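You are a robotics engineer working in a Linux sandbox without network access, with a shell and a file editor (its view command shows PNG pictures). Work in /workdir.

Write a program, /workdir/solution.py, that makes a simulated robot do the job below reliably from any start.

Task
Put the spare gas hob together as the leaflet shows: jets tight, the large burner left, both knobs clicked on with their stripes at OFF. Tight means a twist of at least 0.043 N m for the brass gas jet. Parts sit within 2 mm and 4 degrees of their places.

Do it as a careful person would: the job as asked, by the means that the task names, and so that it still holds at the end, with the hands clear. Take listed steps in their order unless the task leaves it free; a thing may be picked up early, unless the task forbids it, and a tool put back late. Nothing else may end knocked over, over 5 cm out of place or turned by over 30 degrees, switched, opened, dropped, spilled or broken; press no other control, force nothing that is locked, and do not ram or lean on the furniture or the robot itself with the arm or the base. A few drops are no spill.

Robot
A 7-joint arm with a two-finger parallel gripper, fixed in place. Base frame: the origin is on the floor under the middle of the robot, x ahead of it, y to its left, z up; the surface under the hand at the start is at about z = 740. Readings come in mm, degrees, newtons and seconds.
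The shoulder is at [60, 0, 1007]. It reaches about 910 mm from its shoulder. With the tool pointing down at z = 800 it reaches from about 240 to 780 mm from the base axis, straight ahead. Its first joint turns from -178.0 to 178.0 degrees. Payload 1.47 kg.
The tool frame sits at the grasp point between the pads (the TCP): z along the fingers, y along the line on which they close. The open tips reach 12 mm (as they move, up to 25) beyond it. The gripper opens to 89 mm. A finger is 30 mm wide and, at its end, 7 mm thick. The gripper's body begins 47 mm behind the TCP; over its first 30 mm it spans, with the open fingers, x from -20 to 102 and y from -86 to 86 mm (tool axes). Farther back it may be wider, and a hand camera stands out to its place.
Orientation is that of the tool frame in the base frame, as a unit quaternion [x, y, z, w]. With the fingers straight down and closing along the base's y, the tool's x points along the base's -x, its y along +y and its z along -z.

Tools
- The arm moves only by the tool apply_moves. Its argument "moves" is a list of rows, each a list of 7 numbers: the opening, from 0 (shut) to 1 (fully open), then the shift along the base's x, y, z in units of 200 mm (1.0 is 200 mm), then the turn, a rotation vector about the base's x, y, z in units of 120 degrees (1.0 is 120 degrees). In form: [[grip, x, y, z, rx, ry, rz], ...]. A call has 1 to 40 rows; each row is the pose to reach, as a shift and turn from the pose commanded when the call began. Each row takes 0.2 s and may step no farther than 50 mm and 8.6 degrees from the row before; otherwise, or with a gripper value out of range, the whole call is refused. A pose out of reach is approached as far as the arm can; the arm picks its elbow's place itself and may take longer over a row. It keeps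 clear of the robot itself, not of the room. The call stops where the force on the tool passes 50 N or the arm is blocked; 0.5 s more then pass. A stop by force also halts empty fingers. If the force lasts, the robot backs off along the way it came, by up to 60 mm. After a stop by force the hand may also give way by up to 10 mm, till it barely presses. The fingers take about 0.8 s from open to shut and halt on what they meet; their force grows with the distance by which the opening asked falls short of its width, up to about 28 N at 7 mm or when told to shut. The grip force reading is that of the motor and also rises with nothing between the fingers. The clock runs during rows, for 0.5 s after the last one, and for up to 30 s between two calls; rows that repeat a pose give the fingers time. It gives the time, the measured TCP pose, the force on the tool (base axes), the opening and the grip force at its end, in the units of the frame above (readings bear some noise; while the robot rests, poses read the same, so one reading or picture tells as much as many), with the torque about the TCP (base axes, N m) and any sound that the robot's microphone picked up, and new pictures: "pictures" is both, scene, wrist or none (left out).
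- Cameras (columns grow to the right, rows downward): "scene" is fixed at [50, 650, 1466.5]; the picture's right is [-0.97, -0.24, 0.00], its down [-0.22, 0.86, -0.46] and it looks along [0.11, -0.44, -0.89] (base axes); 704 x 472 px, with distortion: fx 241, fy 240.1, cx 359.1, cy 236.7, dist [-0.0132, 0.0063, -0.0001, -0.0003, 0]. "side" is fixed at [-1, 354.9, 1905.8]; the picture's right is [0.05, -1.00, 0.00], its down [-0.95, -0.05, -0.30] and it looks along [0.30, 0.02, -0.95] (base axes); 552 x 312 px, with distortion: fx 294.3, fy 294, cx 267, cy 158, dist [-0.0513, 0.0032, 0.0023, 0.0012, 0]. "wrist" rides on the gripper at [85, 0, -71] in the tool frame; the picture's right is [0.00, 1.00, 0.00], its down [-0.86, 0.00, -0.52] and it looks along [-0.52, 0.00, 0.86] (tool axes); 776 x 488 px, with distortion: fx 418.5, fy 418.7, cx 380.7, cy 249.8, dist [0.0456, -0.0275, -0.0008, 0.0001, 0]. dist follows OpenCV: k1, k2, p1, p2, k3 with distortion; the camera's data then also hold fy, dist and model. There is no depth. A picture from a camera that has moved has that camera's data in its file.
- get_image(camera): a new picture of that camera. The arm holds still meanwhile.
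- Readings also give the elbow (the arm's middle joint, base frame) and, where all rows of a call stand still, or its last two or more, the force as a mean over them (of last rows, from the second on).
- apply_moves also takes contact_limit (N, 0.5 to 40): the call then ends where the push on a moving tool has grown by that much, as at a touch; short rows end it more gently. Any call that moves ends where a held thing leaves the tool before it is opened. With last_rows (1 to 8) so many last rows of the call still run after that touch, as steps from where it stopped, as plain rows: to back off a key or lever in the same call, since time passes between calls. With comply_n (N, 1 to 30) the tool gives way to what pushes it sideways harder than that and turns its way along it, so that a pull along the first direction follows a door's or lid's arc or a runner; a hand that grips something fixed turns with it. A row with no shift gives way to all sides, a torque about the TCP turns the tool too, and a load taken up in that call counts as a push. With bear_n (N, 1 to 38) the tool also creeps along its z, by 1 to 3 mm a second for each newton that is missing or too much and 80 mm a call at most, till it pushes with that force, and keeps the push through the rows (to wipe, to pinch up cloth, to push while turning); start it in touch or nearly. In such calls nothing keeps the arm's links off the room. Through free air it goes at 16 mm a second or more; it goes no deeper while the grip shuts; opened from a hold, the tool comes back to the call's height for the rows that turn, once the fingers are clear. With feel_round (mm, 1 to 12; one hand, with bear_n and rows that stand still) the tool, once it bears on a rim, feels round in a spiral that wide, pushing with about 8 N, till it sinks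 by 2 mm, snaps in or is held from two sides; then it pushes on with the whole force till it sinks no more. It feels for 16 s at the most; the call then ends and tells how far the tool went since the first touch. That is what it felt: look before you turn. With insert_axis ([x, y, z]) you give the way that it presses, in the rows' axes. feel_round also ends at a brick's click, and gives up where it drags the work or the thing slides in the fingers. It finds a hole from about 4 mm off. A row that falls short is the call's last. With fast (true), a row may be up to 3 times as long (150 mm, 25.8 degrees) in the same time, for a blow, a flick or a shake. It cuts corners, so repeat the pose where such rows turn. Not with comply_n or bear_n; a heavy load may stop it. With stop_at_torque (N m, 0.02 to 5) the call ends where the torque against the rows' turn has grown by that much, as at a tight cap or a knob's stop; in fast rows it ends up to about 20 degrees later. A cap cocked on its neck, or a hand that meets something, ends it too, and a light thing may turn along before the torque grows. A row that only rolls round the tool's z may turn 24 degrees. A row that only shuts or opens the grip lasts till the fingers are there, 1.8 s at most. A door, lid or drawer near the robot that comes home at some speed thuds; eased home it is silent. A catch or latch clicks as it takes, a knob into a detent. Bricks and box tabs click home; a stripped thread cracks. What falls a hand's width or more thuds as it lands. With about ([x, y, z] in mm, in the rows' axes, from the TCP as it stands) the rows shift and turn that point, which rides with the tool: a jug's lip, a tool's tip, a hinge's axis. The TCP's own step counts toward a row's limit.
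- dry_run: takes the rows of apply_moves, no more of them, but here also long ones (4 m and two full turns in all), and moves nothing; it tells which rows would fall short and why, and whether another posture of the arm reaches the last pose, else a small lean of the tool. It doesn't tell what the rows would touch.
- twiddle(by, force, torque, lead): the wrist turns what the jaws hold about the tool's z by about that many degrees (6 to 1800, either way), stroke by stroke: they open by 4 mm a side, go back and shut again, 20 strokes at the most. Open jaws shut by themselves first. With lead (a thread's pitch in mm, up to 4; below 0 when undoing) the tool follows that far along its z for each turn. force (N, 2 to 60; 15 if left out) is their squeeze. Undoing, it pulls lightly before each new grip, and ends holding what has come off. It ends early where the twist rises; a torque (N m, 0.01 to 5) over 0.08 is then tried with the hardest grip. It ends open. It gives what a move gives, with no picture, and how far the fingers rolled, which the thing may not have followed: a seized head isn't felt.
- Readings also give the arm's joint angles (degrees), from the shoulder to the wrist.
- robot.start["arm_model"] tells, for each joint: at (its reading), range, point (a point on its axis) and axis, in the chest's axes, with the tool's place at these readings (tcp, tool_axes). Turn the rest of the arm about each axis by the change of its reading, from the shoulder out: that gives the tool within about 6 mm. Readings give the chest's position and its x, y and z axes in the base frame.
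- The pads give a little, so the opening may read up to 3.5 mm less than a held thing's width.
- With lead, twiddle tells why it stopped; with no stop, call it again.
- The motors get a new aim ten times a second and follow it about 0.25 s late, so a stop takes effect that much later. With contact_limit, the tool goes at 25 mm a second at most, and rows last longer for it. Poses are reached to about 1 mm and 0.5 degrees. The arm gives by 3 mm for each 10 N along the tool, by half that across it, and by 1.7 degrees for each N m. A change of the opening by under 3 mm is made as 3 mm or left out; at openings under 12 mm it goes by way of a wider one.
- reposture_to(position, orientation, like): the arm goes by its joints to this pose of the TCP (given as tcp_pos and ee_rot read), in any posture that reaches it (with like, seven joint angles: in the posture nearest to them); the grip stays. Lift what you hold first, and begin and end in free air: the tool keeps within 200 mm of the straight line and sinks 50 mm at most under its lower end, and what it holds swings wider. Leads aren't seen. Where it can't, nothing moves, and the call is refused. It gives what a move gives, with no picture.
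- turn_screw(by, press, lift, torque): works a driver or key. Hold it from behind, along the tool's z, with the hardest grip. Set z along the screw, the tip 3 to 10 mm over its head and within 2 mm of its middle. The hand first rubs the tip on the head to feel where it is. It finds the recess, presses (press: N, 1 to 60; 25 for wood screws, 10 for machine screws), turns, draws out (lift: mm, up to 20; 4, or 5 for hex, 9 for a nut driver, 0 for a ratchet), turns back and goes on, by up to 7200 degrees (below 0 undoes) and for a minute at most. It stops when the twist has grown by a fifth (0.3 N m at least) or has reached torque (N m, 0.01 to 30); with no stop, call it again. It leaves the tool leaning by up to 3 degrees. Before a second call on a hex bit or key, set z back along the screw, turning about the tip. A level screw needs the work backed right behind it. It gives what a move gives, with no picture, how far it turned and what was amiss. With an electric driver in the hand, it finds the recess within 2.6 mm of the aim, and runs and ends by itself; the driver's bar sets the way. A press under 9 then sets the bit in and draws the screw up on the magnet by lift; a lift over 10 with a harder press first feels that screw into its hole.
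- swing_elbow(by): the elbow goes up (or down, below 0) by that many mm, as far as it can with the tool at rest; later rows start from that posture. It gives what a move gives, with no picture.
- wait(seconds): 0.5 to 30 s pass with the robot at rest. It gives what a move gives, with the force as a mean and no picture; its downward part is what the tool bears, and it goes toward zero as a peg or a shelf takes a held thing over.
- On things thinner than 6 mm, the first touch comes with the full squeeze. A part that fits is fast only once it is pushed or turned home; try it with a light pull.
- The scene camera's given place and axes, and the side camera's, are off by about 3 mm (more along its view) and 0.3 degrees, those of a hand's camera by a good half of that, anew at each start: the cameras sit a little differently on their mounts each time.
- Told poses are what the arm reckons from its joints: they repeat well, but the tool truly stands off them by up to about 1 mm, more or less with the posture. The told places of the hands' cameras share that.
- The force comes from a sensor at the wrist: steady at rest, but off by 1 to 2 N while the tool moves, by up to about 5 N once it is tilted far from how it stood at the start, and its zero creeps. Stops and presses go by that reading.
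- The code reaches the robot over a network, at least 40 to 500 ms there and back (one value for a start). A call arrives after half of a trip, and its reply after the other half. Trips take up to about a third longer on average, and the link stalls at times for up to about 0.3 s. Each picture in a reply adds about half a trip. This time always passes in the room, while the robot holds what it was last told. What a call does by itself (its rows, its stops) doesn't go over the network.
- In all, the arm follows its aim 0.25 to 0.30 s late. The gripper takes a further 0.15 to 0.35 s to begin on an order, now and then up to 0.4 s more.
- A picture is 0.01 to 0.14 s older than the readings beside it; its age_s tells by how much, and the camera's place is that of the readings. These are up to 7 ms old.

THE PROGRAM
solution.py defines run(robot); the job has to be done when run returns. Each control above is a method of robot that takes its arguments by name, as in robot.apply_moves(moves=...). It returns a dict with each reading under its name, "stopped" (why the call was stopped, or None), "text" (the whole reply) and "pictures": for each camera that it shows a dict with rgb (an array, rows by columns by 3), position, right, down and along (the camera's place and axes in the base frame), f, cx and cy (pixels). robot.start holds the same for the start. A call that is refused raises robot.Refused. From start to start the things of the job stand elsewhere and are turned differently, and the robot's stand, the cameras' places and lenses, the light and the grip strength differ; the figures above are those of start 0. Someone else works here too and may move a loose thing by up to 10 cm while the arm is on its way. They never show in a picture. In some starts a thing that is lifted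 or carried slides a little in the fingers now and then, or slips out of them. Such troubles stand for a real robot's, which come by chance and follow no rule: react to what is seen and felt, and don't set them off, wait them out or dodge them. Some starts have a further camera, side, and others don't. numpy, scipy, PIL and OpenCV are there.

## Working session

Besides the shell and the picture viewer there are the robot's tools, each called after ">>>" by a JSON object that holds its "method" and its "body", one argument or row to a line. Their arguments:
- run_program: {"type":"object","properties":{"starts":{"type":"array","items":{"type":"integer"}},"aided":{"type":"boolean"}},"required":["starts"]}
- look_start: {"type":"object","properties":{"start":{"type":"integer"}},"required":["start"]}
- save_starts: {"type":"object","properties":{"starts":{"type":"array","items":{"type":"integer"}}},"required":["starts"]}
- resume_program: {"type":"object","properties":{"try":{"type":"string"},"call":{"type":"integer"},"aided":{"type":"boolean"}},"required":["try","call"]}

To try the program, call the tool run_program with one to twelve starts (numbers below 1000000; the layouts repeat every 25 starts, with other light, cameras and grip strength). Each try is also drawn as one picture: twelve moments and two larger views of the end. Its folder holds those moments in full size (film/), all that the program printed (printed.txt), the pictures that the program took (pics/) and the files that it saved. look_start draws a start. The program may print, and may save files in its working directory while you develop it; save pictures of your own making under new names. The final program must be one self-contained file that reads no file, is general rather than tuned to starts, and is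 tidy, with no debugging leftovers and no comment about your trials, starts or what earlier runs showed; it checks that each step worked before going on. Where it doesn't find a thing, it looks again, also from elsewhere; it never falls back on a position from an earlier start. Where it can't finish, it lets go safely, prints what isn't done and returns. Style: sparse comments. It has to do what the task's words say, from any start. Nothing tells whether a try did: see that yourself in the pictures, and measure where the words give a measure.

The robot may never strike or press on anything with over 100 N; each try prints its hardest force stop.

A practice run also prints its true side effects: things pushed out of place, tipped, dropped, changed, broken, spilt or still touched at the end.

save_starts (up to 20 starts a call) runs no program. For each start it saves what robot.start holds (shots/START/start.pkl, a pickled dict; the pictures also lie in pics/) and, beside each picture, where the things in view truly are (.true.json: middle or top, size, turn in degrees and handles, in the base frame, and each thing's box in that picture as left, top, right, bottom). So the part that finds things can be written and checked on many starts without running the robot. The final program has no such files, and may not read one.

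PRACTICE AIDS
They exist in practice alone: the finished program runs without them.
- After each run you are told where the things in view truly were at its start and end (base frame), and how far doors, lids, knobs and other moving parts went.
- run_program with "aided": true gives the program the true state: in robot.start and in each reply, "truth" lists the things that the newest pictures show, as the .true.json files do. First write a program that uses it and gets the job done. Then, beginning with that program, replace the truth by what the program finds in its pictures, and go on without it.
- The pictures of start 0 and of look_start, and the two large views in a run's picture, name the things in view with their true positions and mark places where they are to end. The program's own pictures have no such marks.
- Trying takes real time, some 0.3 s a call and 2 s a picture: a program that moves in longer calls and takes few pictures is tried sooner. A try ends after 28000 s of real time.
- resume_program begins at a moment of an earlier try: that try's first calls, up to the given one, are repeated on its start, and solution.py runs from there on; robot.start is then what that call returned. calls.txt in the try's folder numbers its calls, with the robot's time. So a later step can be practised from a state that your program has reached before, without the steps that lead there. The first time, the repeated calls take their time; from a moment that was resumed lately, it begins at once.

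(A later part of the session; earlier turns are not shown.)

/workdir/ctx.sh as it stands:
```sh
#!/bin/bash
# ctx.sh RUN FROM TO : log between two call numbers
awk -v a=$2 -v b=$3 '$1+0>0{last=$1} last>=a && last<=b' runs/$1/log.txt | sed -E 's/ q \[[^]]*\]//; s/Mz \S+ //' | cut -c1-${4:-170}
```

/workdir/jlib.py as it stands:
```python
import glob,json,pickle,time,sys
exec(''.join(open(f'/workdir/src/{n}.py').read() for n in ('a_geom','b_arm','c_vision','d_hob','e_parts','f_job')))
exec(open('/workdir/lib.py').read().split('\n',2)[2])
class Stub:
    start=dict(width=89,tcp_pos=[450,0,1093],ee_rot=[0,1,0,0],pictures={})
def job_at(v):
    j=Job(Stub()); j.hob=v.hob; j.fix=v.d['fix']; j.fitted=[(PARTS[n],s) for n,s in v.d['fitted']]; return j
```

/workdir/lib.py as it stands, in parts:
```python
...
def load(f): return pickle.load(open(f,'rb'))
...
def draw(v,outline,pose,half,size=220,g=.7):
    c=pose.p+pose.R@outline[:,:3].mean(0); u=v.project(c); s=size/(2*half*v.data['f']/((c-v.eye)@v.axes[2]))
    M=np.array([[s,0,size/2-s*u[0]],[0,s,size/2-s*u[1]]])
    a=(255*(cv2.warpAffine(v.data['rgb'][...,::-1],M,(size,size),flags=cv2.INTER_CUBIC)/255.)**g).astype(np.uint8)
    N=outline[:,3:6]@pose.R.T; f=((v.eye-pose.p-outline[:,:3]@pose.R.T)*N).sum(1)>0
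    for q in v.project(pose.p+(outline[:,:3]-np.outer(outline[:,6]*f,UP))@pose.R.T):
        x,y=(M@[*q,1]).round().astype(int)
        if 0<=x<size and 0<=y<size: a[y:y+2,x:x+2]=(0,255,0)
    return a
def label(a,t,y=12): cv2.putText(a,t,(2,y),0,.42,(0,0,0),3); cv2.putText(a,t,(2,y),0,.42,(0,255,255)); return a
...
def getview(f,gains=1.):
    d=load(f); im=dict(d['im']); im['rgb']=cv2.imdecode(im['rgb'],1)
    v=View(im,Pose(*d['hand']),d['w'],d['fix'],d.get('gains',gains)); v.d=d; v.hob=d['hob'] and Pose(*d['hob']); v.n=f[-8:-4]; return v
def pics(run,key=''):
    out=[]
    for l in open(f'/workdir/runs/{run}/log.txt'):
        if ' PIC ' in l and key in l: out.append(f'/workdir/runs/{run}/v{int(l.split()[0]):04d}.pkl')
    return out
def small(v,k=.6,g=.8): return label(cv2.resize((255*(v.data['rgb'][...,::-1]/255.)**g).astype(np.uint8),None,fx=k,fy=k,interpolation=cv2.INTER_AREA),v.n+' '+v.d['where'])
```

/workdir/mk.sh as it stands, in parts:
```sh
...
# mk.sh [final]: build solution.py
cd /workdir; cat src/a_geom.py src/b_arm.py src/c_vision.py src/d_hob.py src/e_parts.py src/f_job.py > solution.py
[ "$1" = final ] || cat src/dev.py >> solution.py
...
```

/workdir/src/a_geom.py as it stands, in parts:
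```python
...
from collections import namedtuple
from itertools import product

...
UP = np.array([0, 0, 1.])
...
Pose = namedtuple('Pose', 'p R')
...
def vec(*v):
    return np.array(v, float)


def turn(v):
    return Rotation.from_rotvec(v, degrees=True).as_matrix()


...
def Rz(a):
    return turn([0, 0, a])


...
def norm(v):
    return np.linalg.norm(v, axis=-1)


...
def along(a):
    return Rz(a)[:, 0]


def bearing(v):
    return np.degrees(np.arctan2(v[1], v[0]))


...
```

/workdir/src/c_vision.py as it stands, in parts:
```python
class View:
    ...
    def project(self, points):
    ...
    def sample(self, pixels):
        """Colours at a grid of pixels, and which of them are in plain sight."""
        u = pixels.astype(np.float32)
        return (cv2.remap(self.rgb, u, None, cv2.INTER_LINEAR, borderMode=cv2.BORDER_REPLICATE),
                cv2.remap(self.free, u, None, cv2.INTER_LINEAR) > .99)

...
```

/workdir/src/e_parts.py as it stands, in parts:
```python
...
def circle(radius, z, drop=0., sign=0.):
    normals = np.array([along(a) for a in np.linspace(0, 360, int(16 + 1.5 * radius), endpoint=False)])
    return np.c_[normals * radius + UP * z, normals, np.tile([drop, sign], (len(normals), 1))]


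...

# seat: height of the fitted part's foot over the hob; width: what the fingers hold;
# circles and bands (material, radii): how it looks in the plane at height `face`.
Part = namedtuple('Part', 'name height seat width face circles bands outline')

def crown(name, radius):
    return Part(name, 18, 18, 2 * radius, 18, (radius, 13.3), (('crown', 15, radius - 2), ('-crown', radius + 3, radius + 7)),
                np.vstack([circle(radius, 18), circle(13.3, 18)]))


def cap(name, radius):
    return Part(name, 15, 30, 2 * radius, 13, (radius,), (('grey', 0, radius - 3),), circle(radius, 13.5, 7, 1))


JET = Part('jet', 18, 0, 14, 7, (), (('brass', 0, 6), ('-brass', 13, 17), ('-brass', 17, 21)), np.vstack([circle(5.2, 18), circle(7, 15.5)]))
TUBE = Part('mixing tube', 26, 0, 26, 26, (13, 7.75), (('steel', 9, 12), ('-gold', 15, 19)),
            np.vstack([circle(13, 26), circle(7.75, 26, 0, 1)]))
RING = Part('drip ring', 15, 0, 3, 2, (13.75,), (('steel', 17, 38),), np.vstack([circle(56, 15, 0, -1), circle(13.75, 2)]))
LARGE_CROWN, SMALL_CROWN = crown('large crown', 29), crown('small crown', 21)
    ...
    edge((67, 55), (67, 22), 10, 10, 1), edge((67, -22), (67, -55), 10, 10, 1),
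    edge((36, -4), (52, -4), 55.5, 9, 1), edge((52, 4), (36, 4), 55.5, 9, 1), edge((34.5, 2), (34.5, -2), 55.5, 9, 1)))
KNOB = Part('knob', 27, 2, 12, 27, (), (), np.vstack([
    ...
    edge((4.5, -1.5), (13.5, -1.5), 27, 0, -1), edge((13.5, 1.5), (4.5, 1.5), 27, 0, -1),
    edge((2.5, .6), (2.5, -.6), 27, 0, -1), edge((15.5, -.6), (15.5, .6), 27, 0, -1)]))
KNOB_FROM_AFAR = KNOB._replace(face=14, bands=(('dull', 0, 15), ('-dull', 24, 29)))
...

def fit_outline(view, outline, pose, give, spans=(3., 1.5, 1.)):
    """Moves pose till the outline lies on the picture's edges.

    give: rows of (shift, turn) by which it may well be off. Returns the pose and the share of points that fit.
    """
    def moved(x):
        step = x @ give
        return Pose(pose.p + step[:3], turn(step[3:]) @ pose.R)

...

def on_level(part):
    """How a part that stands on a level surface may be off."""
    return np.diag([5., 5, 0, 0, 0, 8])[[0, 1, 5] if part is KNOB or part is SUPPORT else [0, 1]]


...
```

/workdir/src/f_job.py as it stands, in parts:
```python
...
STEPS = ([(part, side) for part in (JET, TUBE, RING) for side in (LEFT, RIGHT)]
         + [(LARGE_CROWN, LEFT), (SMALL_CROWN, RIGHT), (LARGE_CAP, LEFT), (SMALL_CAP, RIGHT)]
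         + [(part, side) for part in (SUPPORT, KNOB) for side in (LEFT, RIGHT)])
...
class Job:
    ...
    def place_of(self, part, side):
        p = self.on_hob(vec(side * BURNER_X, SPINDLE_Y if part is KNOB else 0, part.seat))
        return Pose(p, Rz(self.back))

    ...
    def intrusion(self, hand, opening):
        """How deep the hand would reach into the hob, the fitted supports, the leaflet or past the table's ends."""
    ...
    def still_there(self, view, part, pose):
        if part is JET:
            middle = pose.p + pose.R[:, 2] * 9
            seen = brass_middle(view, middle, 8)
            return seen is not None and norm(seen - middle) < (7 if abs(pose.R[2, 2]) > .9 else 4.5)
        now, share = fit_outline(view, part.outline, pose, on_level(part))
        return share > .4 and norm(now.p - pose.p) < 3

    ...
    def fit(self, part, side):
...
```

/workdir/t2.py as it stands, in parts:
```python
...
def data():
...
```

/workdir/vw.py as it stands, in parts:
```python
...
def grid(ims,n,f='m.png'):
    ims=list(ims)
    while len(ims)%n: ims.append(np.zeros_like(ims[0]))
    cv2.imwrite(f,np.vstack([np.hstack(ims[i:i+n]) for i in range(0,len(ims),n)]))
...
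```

View /workdir/m.png

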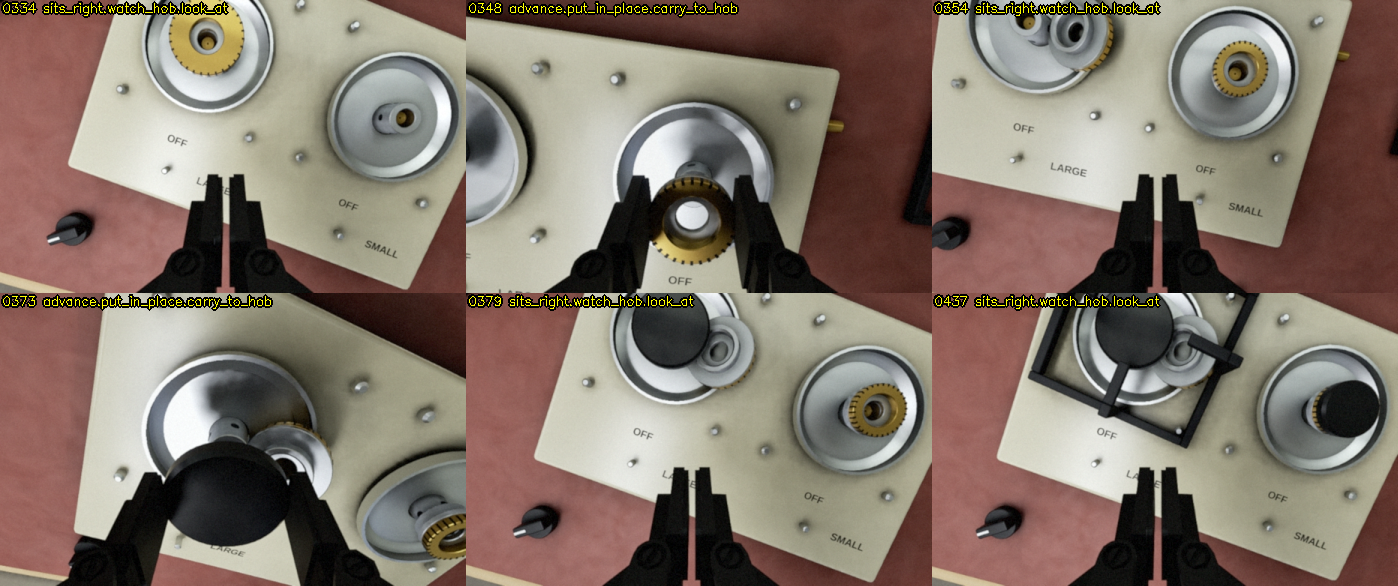

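```bash
cd /workdir && ./ctx.sh 023_start53 355 385 200; cat > t21.py <<'E'
from lib import *
ims=[]
for f in pics('023_start53'):
    n=int(f[-8:-4])
    if not 358<n<385: continue
    v=getview(f)
    ims.append(small(v)); print(n,[(t['name'],t['centre'],t['tilt']) for t in v.d['T'] if 'small burner cap' in t['name']])
grid(ims[:6],3)
E
python3 t21.py; cat runs/023_start53/printed.txt; ls runs/023_start53/ | grep -v pkl
```

```text
355 look_at.travel.go t 659.9 [487.6, 528.3, 876.9] F [0.3, -0.2, 0.1] w 88.8 
356 look_at.travel.go t 661.1 [486.9, 528.2, 823.7] F [0.2, 0.3, 0.1] w 88.8 
357 PIC find.examine.look_at
## examine small cap at [-468.0, -217.0, -50.0] -> [502.1, 547.5, 740.0] up 1 err [-0.9, 0.5, -0.5] true tilt 0 yaw 23.0 mine 0.0
## choose_grasp twist -15 pitch 0 roll 0 slack 20 intr 0
358 grip.rise.go t 662.4 [486.5, 528.3, 877.9] F [0.2, 0.1, 0.2] w 88.8 
359 grip.travel.go t 663.8 [502.5, 546.8, 876.7] F [0.1, -0.4, 0.5] w 55.9 
360 grip.travel.go t 665.5 [501.9, 547.9, 792.9] F [0.1, -0.4, 0.0] w 55.9 
361 PIC advance.grip
362 grip.lower.go t 668.0 [501.6, 548.0, 770.3] F [0.2, -0.1, 0.7] w 55.9 
363 advance.grip.grip t 669.7 [501.6, 547.8, 770.1] F [0.1, 0.0, 0.8] w 43.2 
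364 PIC advance
365 travel.rise.go t 671.4 [501.2, 546.6, 807.8] F [0.1, -0.3, -0.3] w 43.2 
366 travel.rise.go t 672.8 [501.4, 547.1, 884.0] F [0.1, -0.3, -0.1] w 16.3 heard: thud stopped in row 2: the held thing left the tool
!! advance stopped in row 2: the held thing left the tool; the commanded pose is now the measured one
367 look_at.travel.go t 676.5 [644.0, 71.2, 930.6] F [0.1, -0.6, 0.1] w 3.9 
368 look_at.travel.go t 678.1 [644.1, 69.7, 929.5] F [0.2, -0.7, 0.3] w 3.9 
369 PIC watch_hob.look_at
## track_hob True 2 [752.9, 98.4, 790.0] -86.02
370 look_at.travel.go t 681.0 [485.2, 525.3, 877.3] F [0.4, -0.1, 0.4] w 88.8 
371 look_at.travel.go t 682.0 [484.5, 526.5, 824.7] F [0.1, 0.0, 0.4] w 88.8 
372 PIC find.examine.look_at
373 look_at.rise.go t 683.4 [484.5, 526.0, 877.5] F [0.0, 0.0, 0.3] w 88.8 
374 look_at.travel.go t 684.4 [469.0, 582.6, 877.0] F [0.1, -0.1, 0.3] w 88.8 
375 look_at.travel.go t 685.6 [469.2, 582.4, 824.2] F [0.0, 0.4, 0.1] w 88.8 
376 PIC find.examine.look_at
377 look_at.rise.go t 686.9 [468.9, 582.3, 876.8] F [0.2, 0.1, 0.0] w 88.8 
378 look_at.travel.go t 688.5 [482.7, 579.3, 877.3] F [0.0, 0.5, 0.3] w 88.8 
379 swing_elbow t 689.7 [482.6, 579.3, 876.6] F [-0.2, 0.4, 0.3] w 88.8 out of reach, approached as far as the arm can: row 1
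380 look_at.travel.go t 690.9 [482.6, 579.2, 823.3] F [0.2, 0.6, -0.2] w 88.8 
381 PIC find.examine.look_at
382 look_at.rise.go t 692.1 [482.6, 578.3, 876.9] F [-0.1, 0.3, 0.1] w 88.8 
383 look_at.travel.go t 692.8 [483.5, 578.6, 876.9] F [0.1, 0.6, 0.5] w 88.8 
384 look_at.travel.go t 693.8 [483.8, 579.6, 824.8] F [-0.3, 0.5, 0.2] w 88.8 
385 PIC find.examine.look_at
## examine small cap at [-465.0, -220.0, -50.0] -> None
361 [('small burner cap', [503.0, 547.0, 748.0], 0)]
364 [('small burner cap', [503.0, 547.0, 748.0], 0)]
369 []
372 []
376 []
381 []
stopped in row 7: the held thing left the tool; the commanded pose is now the measured one; trying again
the large cap is no longer where it was; trying again
stopped in row 2: the held thing left the tool; the commanded pose is now the measured one; trying again
the small cap is not to be found
Not done: the right small cap
Not done: the left pan support
Not done: the right pan support
Not done: the left knob
Not done: the right knob
calls 512 pictures 133 time 852.7
calls.txt
film
film.png
log.txt
pics
printed.txt
solution.py
```

View /workdir/m.png

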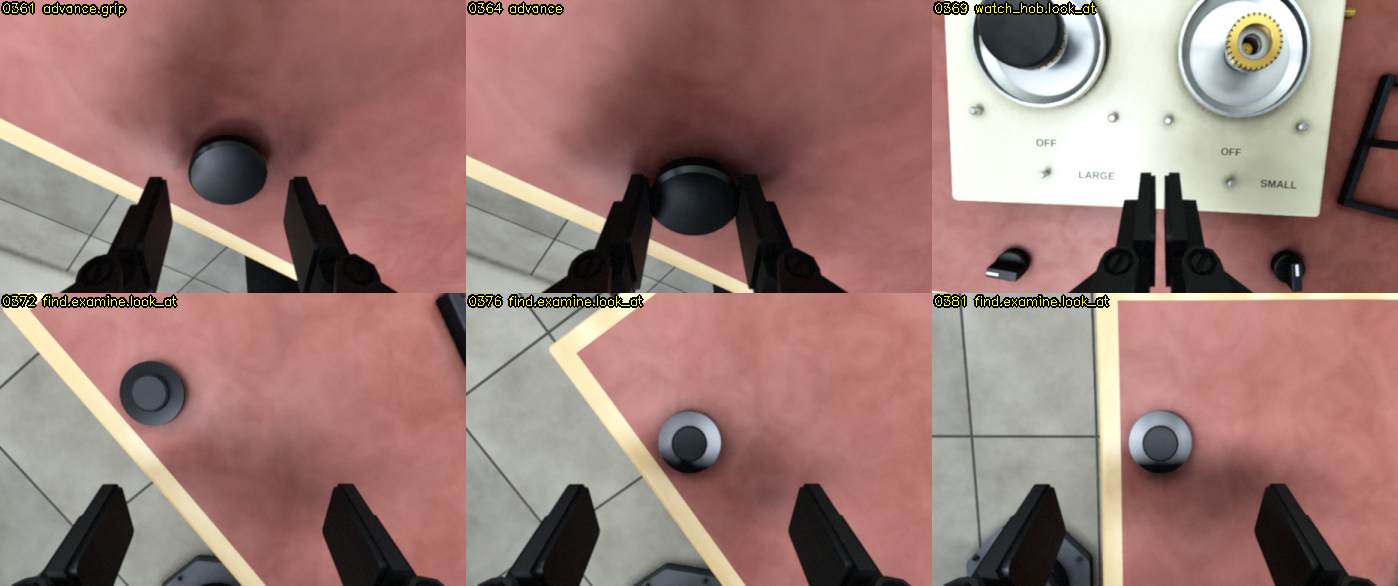

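```bash
cd /workdir
cat t20.py; python3 - <<'E'
import pickle,collections
S=pickle.load(open('/workdir/strays.pkl','rb'))
print(type(S),len(S))
for k in list(S)[:60]:
    print(k if not isinstance(S,dict) else (k,len(S[k])))
E
```

```text
exec(open('jlib.py').read())
best={}
for d in sorted(glob.glob('runs/022_*')):
    for f in pics(d[5:]):
        D=load(f)
        for t in D['T']:
            if t['name'] in KINDS and t['tilt']>8 and 'jet' not in t['name'] and not D['held']:
                k=(d[5:],t['name'],tuple(np.round(np.array(t['centre'])/12)),round(t['tilt']/10))
                c=vec(*t['centre']); im=D['im']; q=(c-im['position']); z=q@im['along']; off=norm(q-z*np.array(im['along']))/z
                cost=norm(q)*(1+2*off*off)+300*(q@im['down']/z>.1)
                best.setdefault(k,[]).append((cost,f,t))
pickle.dump(best,open('strays.pkl','wb'))
ims=[]
for k,l in best.items():
    cost,f,t=min(l,key=lambda a:a[0]); v=getview(f)
    a=draw(v,circle(.1,0),Pose(vec(*t['centre']),np.eye(3)),45 if 'ring' not in k[1] and 'supp' not in k[1] else 90,200)
    ims.append(label(label(a,k[0][9:]+' '+f[-8:-4]+' '+k[1].split()[-1]),f"tilt {t['tilt']} z{t['centre'][2]} yaw{t['yaw']}",195))
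print(len(ims))
ims+=[ims[0]*0]*(-len(ims)%6)
cv2.imwrite('m.png',np.vstack([np.hstack(ims[i:i+6]) for i in range(0,len(ims),6)]))
<class 'dict'> 29
(('022_start25', 'mixing tube', (np.float64(14.0), np.float64(28.0), np.float64(63.0)), 9), 103)
(('022_start25', 'mixing tube', (np.float64(14.0), np.float64(27.0), np.float64(63.0)), 9), 4)
(('022_start28', 'steel drip ring', (np.float64(62.0), np.float64(16.0), np.float64(68.0)), 3), 10)
(('022_start28', 'steel drip ring', (np.float64(61.0), np.float64(14.0), np.float64(68.0)), 3), 3)
(('022_start28', 'large burner crown', (np.float64(71.0), np.float64(-18.0), np.float64(62.0)), 18), 34)
(('022_start28', 'small burner cap', (np.float64(62.0), np.float64(3.0), np.float64(67.0)), 16), 49)
(('022_start28', 'large burner crown', (np.float64(73.0), np.float64(-23.0), np.float64(62.0)), 18), 100)
(('022_start28', 'small burner cap', (np.float64(62.0), np.float64(4.0), np.float64(67.0)), 16), 54)
(('022_start28', 'black gas knob', (np.float64(46.0), np.float64(13.0), np.float64(63.0)), 13), 51)
(('022_start32', 'mixing tube', (np.float64(40.0), np.float64(-11.0), np.float64(63.0)), 9), 333)
(('022_start32', 'steel drip ring', (np.float64(48.0), np.float64(-21.0), np.float64(65.0)), 3), 107)
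(('022_start32', 'large burner crown', (np.float64(58.0), np.float64(5.0), np.float64(68.0)), 5), 67)
(('022_start32', 'large burner cap', (np.float64(56.0), np.float64(-29.0), np.float64(62.0)), 18), 28)
(('022_start32', 'large burner crown', (np.float64(56.0), np.float64(22.0), np.float64(68.0)), 5), 13)
(('022_start32', 'large burner cap', (np.float64(56.0), np.float64(-28.0), np.float64(62.0)), 18), 13)
(('022_start32', 'large burner crown', (np.float64(56.0), np.float64(24.0), np.float64(68.0)), 1), 93)
(('022_start32', 'large burner cap', (np.float64(49.0), np.float64(13.0), np.float64(66.0)), 18), 166)
(('022_start32', 'small burner cap', (np.float64(46.0), np.float64(35.0), np.float64(62.0)), 18), 125)
(('022_start32', 'large burner crown', (np.float64(56.0), np.float64(24.0), np.float64(68.0)), 2), 73)
(('022_start32', 'black gas knob', (np.float64(40.0), np.float64(18.0), np.float64(63.0)), 13), 66)
(('022_start34', 'small burner cap', (np.float64(55.0), np.float64(3.0), np.float64(67.0)), 3), 97)
(('022_start34', 'small burner cap', (np.float64(55.0), np.float64(3.0), np.float64(67.0)), 4), 193)
(('022_start34', 'black gas knob', (np.float64(36.0), np.float64(3.0), np.float64(63.0)), 13), 53)
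(('022_start36', 'mixing tube', (np.float64(46.0), np.float64(4.0), np.float64(67.0)), 9), 158)
(('022_start36', 'black gas knob', (np.float64(39.0), np.float64(1.0), np.float64(63.0)), 13), 53)
(('022_start37', 'mixing tube', (np.float64(13.0), np.float64(41.0), np.float64(63.0)), 9), 41)
(('022_start39', 'steel drip ring', (np.float64(47.0), np.float64(33.0), np.float64(68.0)), 3), 51)
(('022_start39', 'large burner cap', (np.float64(40.0), np.float64(38.0), np.float64(67.0)), 2), 27)
(('022_start39', 'black gas knob', (np.float64(23.0), np.float64(31.0), np.float64(63.0)), 13), 56)
```

```bash
cd /workdir && cat > t22.py <<'E'
exec(open('jlib.py').read())
S=load('strays.pkl'); ims=[]
for i,(k,l) in enumerate(S.items()):
    if i in (1,3,7,8,14,20,18): continue
    cost,f,t=min(l,key=lambda a:a[0]); v=getview(f)
    a=draw(v,circle(.1,0),Pose(vec(*t['centre']),np.eye(3)),42 if 'ring' not in k[1] else 85,250)
    ims.append(label(label(a,f"{i} {k[0][9:]} {f[-8:-4]} {k[1].split()[-1]}"),f"tilt {t['tilt']} z{t['centre'][2]} {t.get('foot_top_z')}",245))
grid(ims,6)
print(t)
E
python3 t22.py
```

```text
{'name': 'black gas knob', 'centre': [275.0, 370.0, 753.0], 'size': [36.0, 36.0, 27.0], 'yaw': 12.0, 'tilt': 127, 'foot_top_z': [730.0, 775.0]}
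```

View /workdir/m.png

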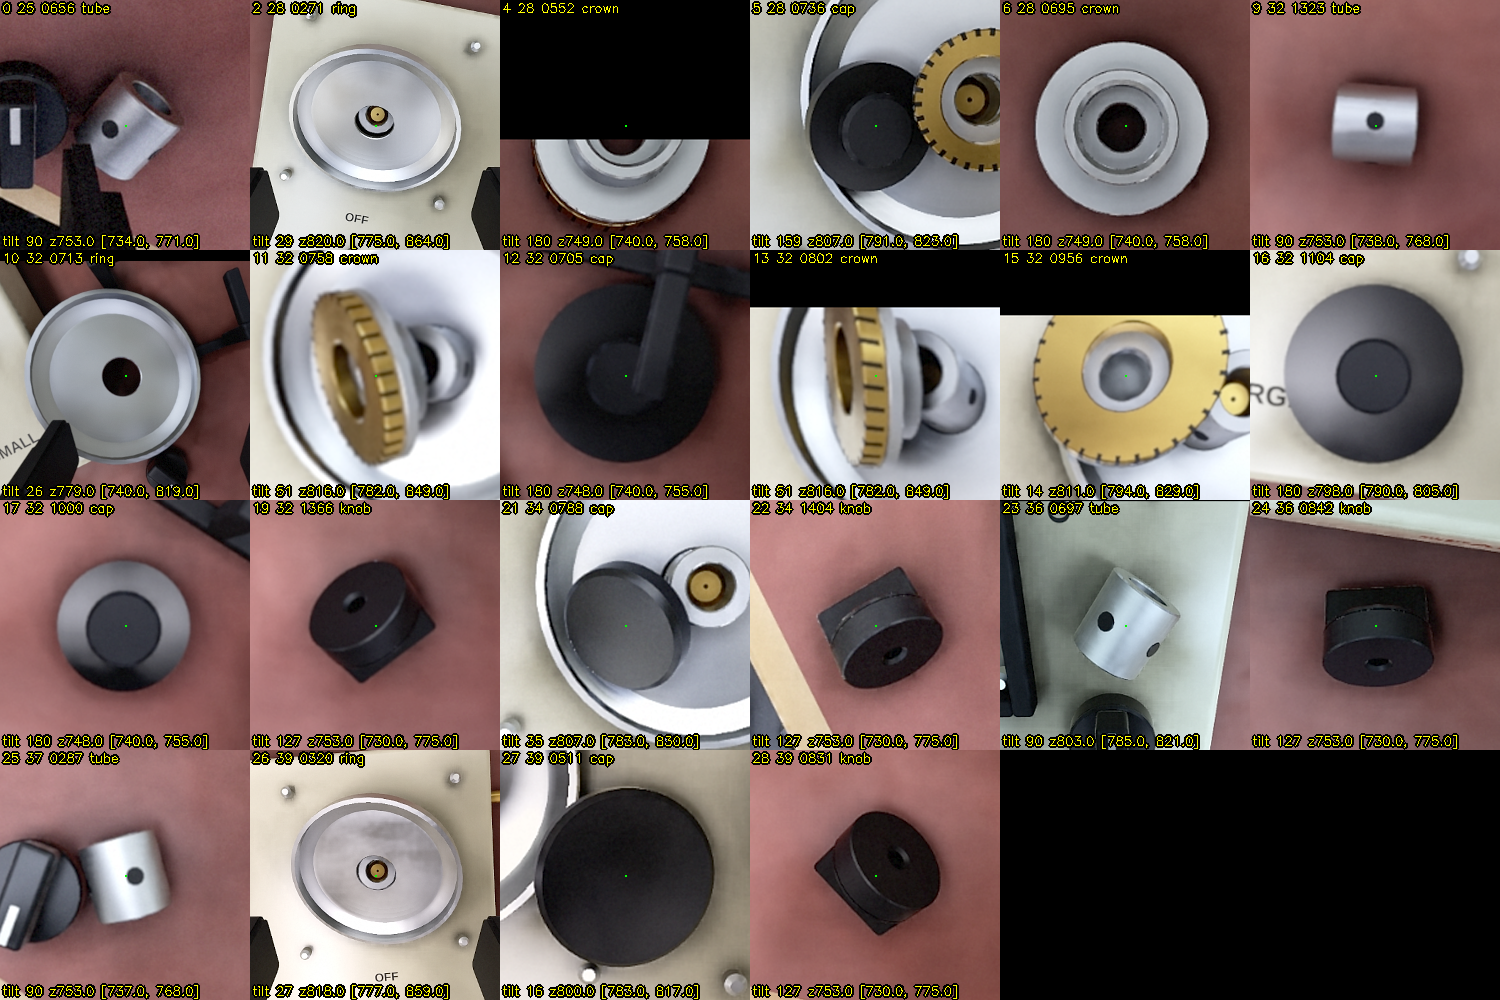

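```bash
cd /workdir
mkdir -p bak1 && cp src/*.py bak1/; ./ctx.sh 023_start12 236 262 210; grep -h "lower_home short" -B30 runs/02[13]*/log.txt | grep -E "in_hand|short" | awk '/in_hand/{p=$3" "$4; next} {gsub(/ shift/,"",p); a[p]=a[p]" "$4} END{for(k in a) print k": "a[k]}' | python3 -c "
import sys,numpy as np
for l in sys.stdin:
    k,v=l.split(':'); v=np.array(list(map(float,v.split()))); print(k,len(v),np.sort(v)[[0,1,2,len(v)//2,-6,-5,-4,-3,-2,-1]])"
```

```text
236 carry.travel.go t 466.3 [377.6, 431.8, 868.3] F [0.9, 0.7, 0.5] w 0.0 heard: thud stopped in row 4: the held thing left the tool
!! advance stopped in row 4: the held thing left the tool; the commanded pose is now the measured one
237 look_at.travel.go t 467.7 [393.4, 409.5, 928.4] F [0.1, 0.8, -0.1] w 3.9 
238 swing_elbow t 468.6 [393.3, 410.4, 928.4] F [0.8, 0.4, 0.0] w 3.9 out of reach, approached as far as the arm can: row 1
239 PIC watch_hob.look_at
## track_hob True 3 [454.0, 506.3, 790.0] -43.31 err [-0.9, -0.9] -0.31
240 look_at.travel.go t 470.3 [359.4, 408.1, 858.4] F [0.9, 0.3, 0.1] w 88.9 
241 swing_elbow t 471.2 [359.5, 408.2, 858.6] F [0.9, 0.3, 0.0] w 88.9 out of reach, approached as far as the arm can: row 1
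242 look_at.travel.go t 472.0 [360.7, 407.7, 848.6] F [0.8, 0.5, 0.1] w 88.9 
243 PIC find.examine.look_at
244 look_at.rise.go t 473.8 [360.0, 407.8, 857.6] F [0.4, 0.5, -0.4] w 88.9 
245 look_at.travel.go t 474.9 [280.6, 405.5, 857.4] F [0.8, 0.2, 0.1] w 88.9 
246 swing_elbow t 475.8 [280.7, 405.5, 857.4] F [0.7, 0.2, 0.1] w 88.9 out of reach, approached as far as the arm can: row 1
247 look_at.travel.go t 476.6 [280.7, 405.4, 824.4] F [0.9, 0.0, 0.1] w 88.9 
248 PIC find.examine.look_at
## examine mixing tube at [-5.0, -107.0, 0.0] -> [294.8, 429.5, 740.0] up 1 err [-0.2, -0.5, 0.0] true tilt 0 yaw 141.0 mine 0.0
## choose_grasp twist -15 pitch 0 roll 0 slack 234 intr 3
249 grip.rise.go t 478.4 [280.7, 405.4, 858.1] F [0.5, 0.6, 0.0] w 88.9 
250 grip.travel.go t 479.9 [295.0, 429.7, 857.9] F [0.7, 0.5, 0.1] w 35.6 
251 swing_elbow t 480.9 [294.8, 429.6, 857.8] F [0.8, 0.4, 0.1] w 35.6 out of reach, approached as far as the arm can: row 1
252 grip.travel.go t 482.0 [294.0, 430.1, 813.8] F [1.0, 0.6, 0.0] w 35.6 stops so far: 1, the hardest at 50 N stopped in row 2: the force on the tool passed its limit at 50 N (the readings are from after the s
!! advance stopped in row 2: the force on the tool passed its limit at 50 N (the readings are from after the stop); the commanded pose is now the measured one
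253 recover.rise.go t 482.8 [294.2, 429.6, 858.8] F [1.5, 0.6, 0.3] w 35.6 stops so far: 1, the hardest at 50 N
254 look_at.travel.go t 484.4 [394.6, 410.9, 928.3] F [0.5, 0.4, -0.1] w 3.1 stops so far: 1, the hardest at 50 N
255 swing_elbow t 485.3 [394.2, 411.0, 927.8] F [0.5, 0.4, 0.0] w 3.1 out of reach, approached as far as the arm can: row 1 stops so far: 1, the hardest at 50 N
256 PIC watch_hob.look_at
## track_hob True 3 [454.0, 506.3, 790.0] -43.32 err [-0.9, -1.0] -0.32
257 look_at.travel.go t 487.2 [281.7, 405.8, 858.1] F [0.3, 0.1, -0.1] w 88.9 stops so far: 1, the hardest at 50 N
258 swing_elbow t 488.1 [281.8, 405.8, 858.1] F [0.4, 0.1, -0.1] w 88.9 out of reach, approached as far as the arm can: row 1 stops so far: 1, the hardest at 50 N
259 look_at.travel.go t 489.1 [281.8, 405.7, 824.6] F [0.8, 0.2, 0.0] w 88.9 stops so far: 1, the hardest at 50 N
260 PIC find.examine.look_at
## examine mixing tube at [-63.0, -165.0, -50.0] -> [294.9, 429.3, 740.0] up 1 err [-0.1, -0.7, 0.0] true tilt 0 yaw 141.0 mine 0.0
## choose_grasp twist -15 pitch 0 roll 0 slack 234 intr 3
261 grip.rise.go t 491.0 [282.1, 405.2, 858.0] F [0.3, 0.5, 0.1] w 88.9 stops so far: 1, the hardest at 50 N
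262 grip.travel.go t 493.2 [294.9, 429.7, 858.1] F [1.6, 0.1, 0.1] w 35.9 stops so far: 1, the hardest at 50 N
small crown 24 [-1.6 -1.5 -1.2 -0.   0.5  0.5  0.6  0.8  0.9  1.2]
large cap 25 [-2.1 -0.6  0.2  0.7  1.   1.   1.1  1.2  1.3  3.4]
mixing tube 48 [-1.7 -1.6 -1.6 -0.   0.3  0.3  0.3  0.4  0.4  0.6]
jet 48 [2.7 2.8 2.8 3.1 3.7 3.7 3.7 3.7 4.  4.4]
small cap 24 [-1.4  0.1  0.1  0.7  0.9  0.9  1.   1.1  1.2  3.4]
large crown 24 [-1.6 -1.  -0.5  0.1  0.3  0.4  0.4  0.4  0.6  0.8]
knob 47 [0.5 0.7 0.8 1.1 1.4 1.4 1.6 1.6 3.7 6. ]
pan support 49 [-1.300e+00 -9.000e-01 -6.000e-01  4.000e-01  2.300e+00  2.300e+00
  4.000e+00  7.086e+02  8.699e+02  8.760e+02]
drip ring 48 [-2.  -1.6 -1.4  0.4  1.3  1.3  1.4  1.5  1.6  2.6]
```

```bash
cd /workdir && python3 - <<'E'
import re
s=open('src/e_parts.py').read()
old=s[:s.index('# seat: height')]
new='''

# An outline is a table of edge points: place, direction (with the outside on its right), how far the wall drops
# from that edge where it looks the same as the top, and +1 or -1 where outside is the brighter or darker side.
def circle(radius, z, drop=0., sign=0.):
    angles = np.linspace(0, 360, int(16 + 1.5 * radius), endpoint=False)
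    return np.array([[*along(a) * radius + UP * z, *along(a + 90), drop, sign] for a in angles])


def line(start, end, drop=0., sign=0.):
    length = norm(end - start)
    return np.array([[*p, *(end - start) / length, drop, sign] for p in np.linspace(start, end, 2 + int(length / 3))])


def edge(start, end, z, drop=0., sign=0.):
    return line(vec(*start, z), vec(*end, z), drop, sign)


def four_ways(*outlines):
    rows = np.vstack(outlines)
    return np.vstack([np.c_[rows[:, :3] @ Rz(a).T, rows[:, 3:6] @ Rz(a).T, rows[:, 6:]] for a in (0, 90, 180, 270)])


class Solid:
    """A union of washers (r0, r1, z0, z1) and blocks (x0, x1, y0, y1, z0, z1)."""

    def __init__(self, *pieces):
        self.washers = [piece for piece in pieces if len(piece) == 4]
        self.blocks = [np.reshape(piece, (3, 2)).astype(float) for piece in pieces if len(piece) == 6]
        rims = {(r, z) for piece in self.washers for r in piece[:2] for z in piece[2:] if r}
        corners = [(vec(*a), vec(*b)) for block in self.blocks for a, b in combinations(product(*block), 2)]
        self.edges = np.vstack([circle(*rim) for rim in sorted(rims)] + [line(a, b) for a, b in corners if sum(a != b) == 1])

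    def depth(self, q):
        """How deep points lie in it; below 0 outside."""
        r, z = norm(q[..., :2]), q[..., 2]
        return np.max([np.min([r - r0 if r0 else r1 - r, r1 - r, z - z0, z1 - z], 0) for r0, r1, z0, z1 in self.washers]
                      + [np.minimum(q - block[:, 0], block[:, 1] - q).min(-1) for block in self.blocks], 0)

    def outline(self, pose, eye):
        """The edges and the contours of the round walls that are seen from eye."""
        eye = (eye - pose.p) @ pose.R
        sides = [along(bearing(eye) + swing) for swing in (-90, 90) if norm(eye[:2]) > .3 * abs(eye[2])]
        rows = np.vstack([self.edges] + [line(side * r + UP * z0, side * r + UP * z1)
                                         for _, r, z0, z1 in self.washers for side in sides])
        sight = (eye - rows[:, :3]) / norm(eye - rows[:, :3])[:, None]
        rays = rows[:, None, :3] + sight[:, None] * np.arange(1, 50, 1.5)[:, None]
        return rows[self.depth(rays).max(1) < .2]


'''
s=s.replace(old,new)
s=s.replace("""# circles and bands (material, radii): how it looks in the plane at height `face`.
Part = namedtuple('Part', 'name height seat width face circles bands outline')""","""# circles and bands (material, radii): how it looks in the plane at height `face`.
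Part = namedtuple('Part', 'name height seat width face circles bands outline solid')""")
s=s.replace("""np.vstack([circle(radius, 18), circle(13.3, 18)]))""","""np.vstack([circle(radius, 18), circle(13.3, 18)]),
                Solid((13.3, 18, 0, 8), (8, radius, 8, 12), (13.3, radius, 12, 18)))""")
s=s.replace("""circle(radius, 13.5, 7, 1))""","""circle(radius, 13.5, 7, 1),
                Solid((0, 12.5, 0, 6), (0, radius, 6, 14.5)))""")
s=s.replace("""('-brass', 17, 21)), np.vstack([circle(5.2, 18), circle(7, 15.5)]))""","""('-brass', 17, 21)),
           np.vstack([circle(5.2, 18), circle(7, 15.5)]), Solid((0, 7, 0, 18)))""")
s=s.replace("""circle(7.75, 26, 0, 1)]))""","""circle(7.75, 26, 0, 1)]), Solid((7.75, 13, 0, 26)))""")
s=s.replace("""circle(13.75, 2)]))""","""circle(13.75, 2)]),
            Solid((13.75, 53, 0, 2), (53, 56, 0, 15)))""")
s=s.replace("""edge((34.5, 2), (34.5, -2), 55.5, 9, 1)))""","""edge((34.5, 2), (34.5, -2), 55.5, 9, 1)),
    Solid(*[piece for a, b in ((1, 0), (-1, 0), (0, 1), (0, -1))
            for piece in (beam(a, b, 67, 75, 75, 0, 10), beam(a, b, 67, 75, 4, 10, 56), beam(a, b, 34.5, 75, 4, 46, 56))]))""")
s=s.replace("""edge((15.5, -.6), (15.5, .6), 27, 0, -1)]))""","""edge((15.5, -.6), (15.5, .6), 27, 0, -1)]),
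    Solid((3.3, 17.7, 0, 11), (-17, 17, -6, 6, 11, 27)))""")
s=s.replace("JET = Part(",'''def beam(a, b, near, far, half, z0, z1):
    """A block that lies from near to far along the axis (a, b)."""
    return (*sorted((a * near - b * half, a * far + b * half)), *sorted((b * near - a * half, b * far + a * half)), z0, z1)


JET = Part(''')
old=s[s.index('def fit_outline('):s.index('def on_level(')]
new='''def edges_near(view, outline, pose, span):
    """Looks across each point of the outline for the nearest edge.

    Returns the points that have one, its pixels, the direction across it in mm per pixel, and how many were in sight.
    """
    faces_us = ((view.eye - pose.p) @ pose.R - outline[:, :3]) * np.cross(outline[:, 3:6], UP)
    local = outline[:, :3] - np.outer(outline[:, 6] * (faces_us.sum(1) > 0), UP)
    points = pose.p + local @ pose.R.T
    pixels = view.project(points)
    tangent = view.project(points + outline[:, 3:6] @ pose.R.T * .5) - pixels
    across = np.c_[-tangent[:, 1], tangent[:, 0]] / (norm(tangent)[:, None] + 1e-9)
    scale = view.data['f'] / norm(points - view.eye)[:, None]
    offsets = np.arange(-span - .4, span + .41, .1)
    rgb, seen = view.sample(pixels[:, None] + (across * scale)[:, None] * offsets[:, None])
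    level = np.sqrt(rgb + 10)
    change, offsets = level[:, 8:] - level[:, :-8], offsets[4:-4]
    strength = norm(change) * (change.sum(-1) * outline[:, 7:] >= 0)
    best = (strength * np.exp(-.5 * (offsets / span) ** 2)).argmax(1)
    seen = seen.all(1)
    sharp = seen & (strength[np.arange(len(best)), best] > .55) & (abs(offsets[best]) < span - .05)
    return local[sharp], (pixels + across * scale * offsets[best, None])[sharp], (across / scale)[sharp], seen.sum()


def fit_outline(views, outline, pose, give, spans=(3., 1.5, 1.)):
    """Moves pose till the outline (or that of a solid) lies on the pictures' edges.

    give: rows of (shift, turn) by which it may well be off. Returns the pose and the share of points that fit.
    """
    def moved(x):
        step = x @ give
        return Pose(pose.p + step[:3], turn(step[3:]) @ pose.R)

    def misses(x):
        p, R = moved(x)
        return np.concatenate([((view.project(p + local @ R.T) - goal) * across).sum(1)
                               for view, (local, goal, across, _) in zip(views, found)])

    x = np.zeros(len(give))
    for span in spans:
        outlines = [outline.outline(moved(x), view.eye) if isinstance(outline, Solid) else outline for view in views]
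        found = [edges_near(view, rows, moved(x), span) for view, rows in zip(views, outlines)]
        if sum(len(edges[0]) for edges in found) < 10:
            return pose, 0.
        x = least_squares(lambda x: np.r_[misses(x), .3 * x], x, loss='cauchy', f_scale=span / 4).x
    return moved(x), (abs(misses(x)) < .6).sum() / max(sum(edges[3] for edges in found), .55 * sum(map(len, outlines)))


'''
s=s.replace(old,new)
s=s.replace('fit_outline(view, ','fit_outline([view], ')
open('src/e_parts.py','w').write(s)
s=open('src/f_job.py').read(); open('src/f_job.py','w').write(s.replace('fit_outline(view, ','fit_outline([view], '))
s=open('src/a_geom.py').read(); open('src/a_geom.py','w').write(s.replace('import product','import combinations, product'))
s=open('lib.py').read(); s=s.replace("N=outline[:,3:6]@pose.R.T","N=np.cross(outline[:,3:6],UP)@pose.R.T"); open('lib.py','w').write(s)
E
cat > t23.py <<'E'
# old vs new fit_outline
exec(open('jlib.py').read())
O={}; exec(''.join(open(f'/workdir/bak1/{n}.py').read() for n in ('a_geom','c_vision','d_hob','e_parts')),O)
OP={p.name:p for p in O.values() if isinstance(p,O['Part']) and p is not O['KNOB_FROM_AFAR']}
for f in pics('023_start50','sits_right'):
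    v=getview(f); j=job_at(v); part,side=STEPS[len(j.fitted)]
    pl=j.place_of(part,side)
    a,sa=fit_outline([v],part.outline,pl,on_level(part)); b,sb=O['fit_outline'](v,OP[part.name].outline,pl,on_level(part))
    c,sc=fit_outline([v],part.solid,pl,on_level(part))
    print(part.name,round(sa,2),round(sb,2),norm(a.p-b.p).round(2),'solid',round(sc,2),norm(c.p-a.p).round(1))
E
python3 t23.py
```

```text
jet 0.9 0.9 0.0 solid 0.95 0.7
jet 0.92 0.92 0.0 solid 0.8 0.6
mixing tube 0.95 0.95 0.0 solid 0.92 0.1
mixing tube 0.98 0.98 0.0 solid 0.85 0.1
drip ring 0.91 0.91 0.0 solid 0.69 0.1
drip ring 0.84 0.84 0.0 solid 0.61 0.1
large crown 0.97 0.97 0.0 solid 0.87 0.1
small crown 0.98 0.98 0.0 solid 0.87 0.1
large cap 1.0 1.0 0.0 solid 0.91 0.2
small cap 1.0 1.0 0.0 solid 0.99 0.2
pan support 0.83 0.83 0.0 solid 0.65 0.4
pan support 0.81 0.81 0.0 solid 0.63 0.5
knob 0.89 0.89 0.0 solid 0.71 0.2
knob 0.88 0.88 0.0 solid 0.79 0.1
```

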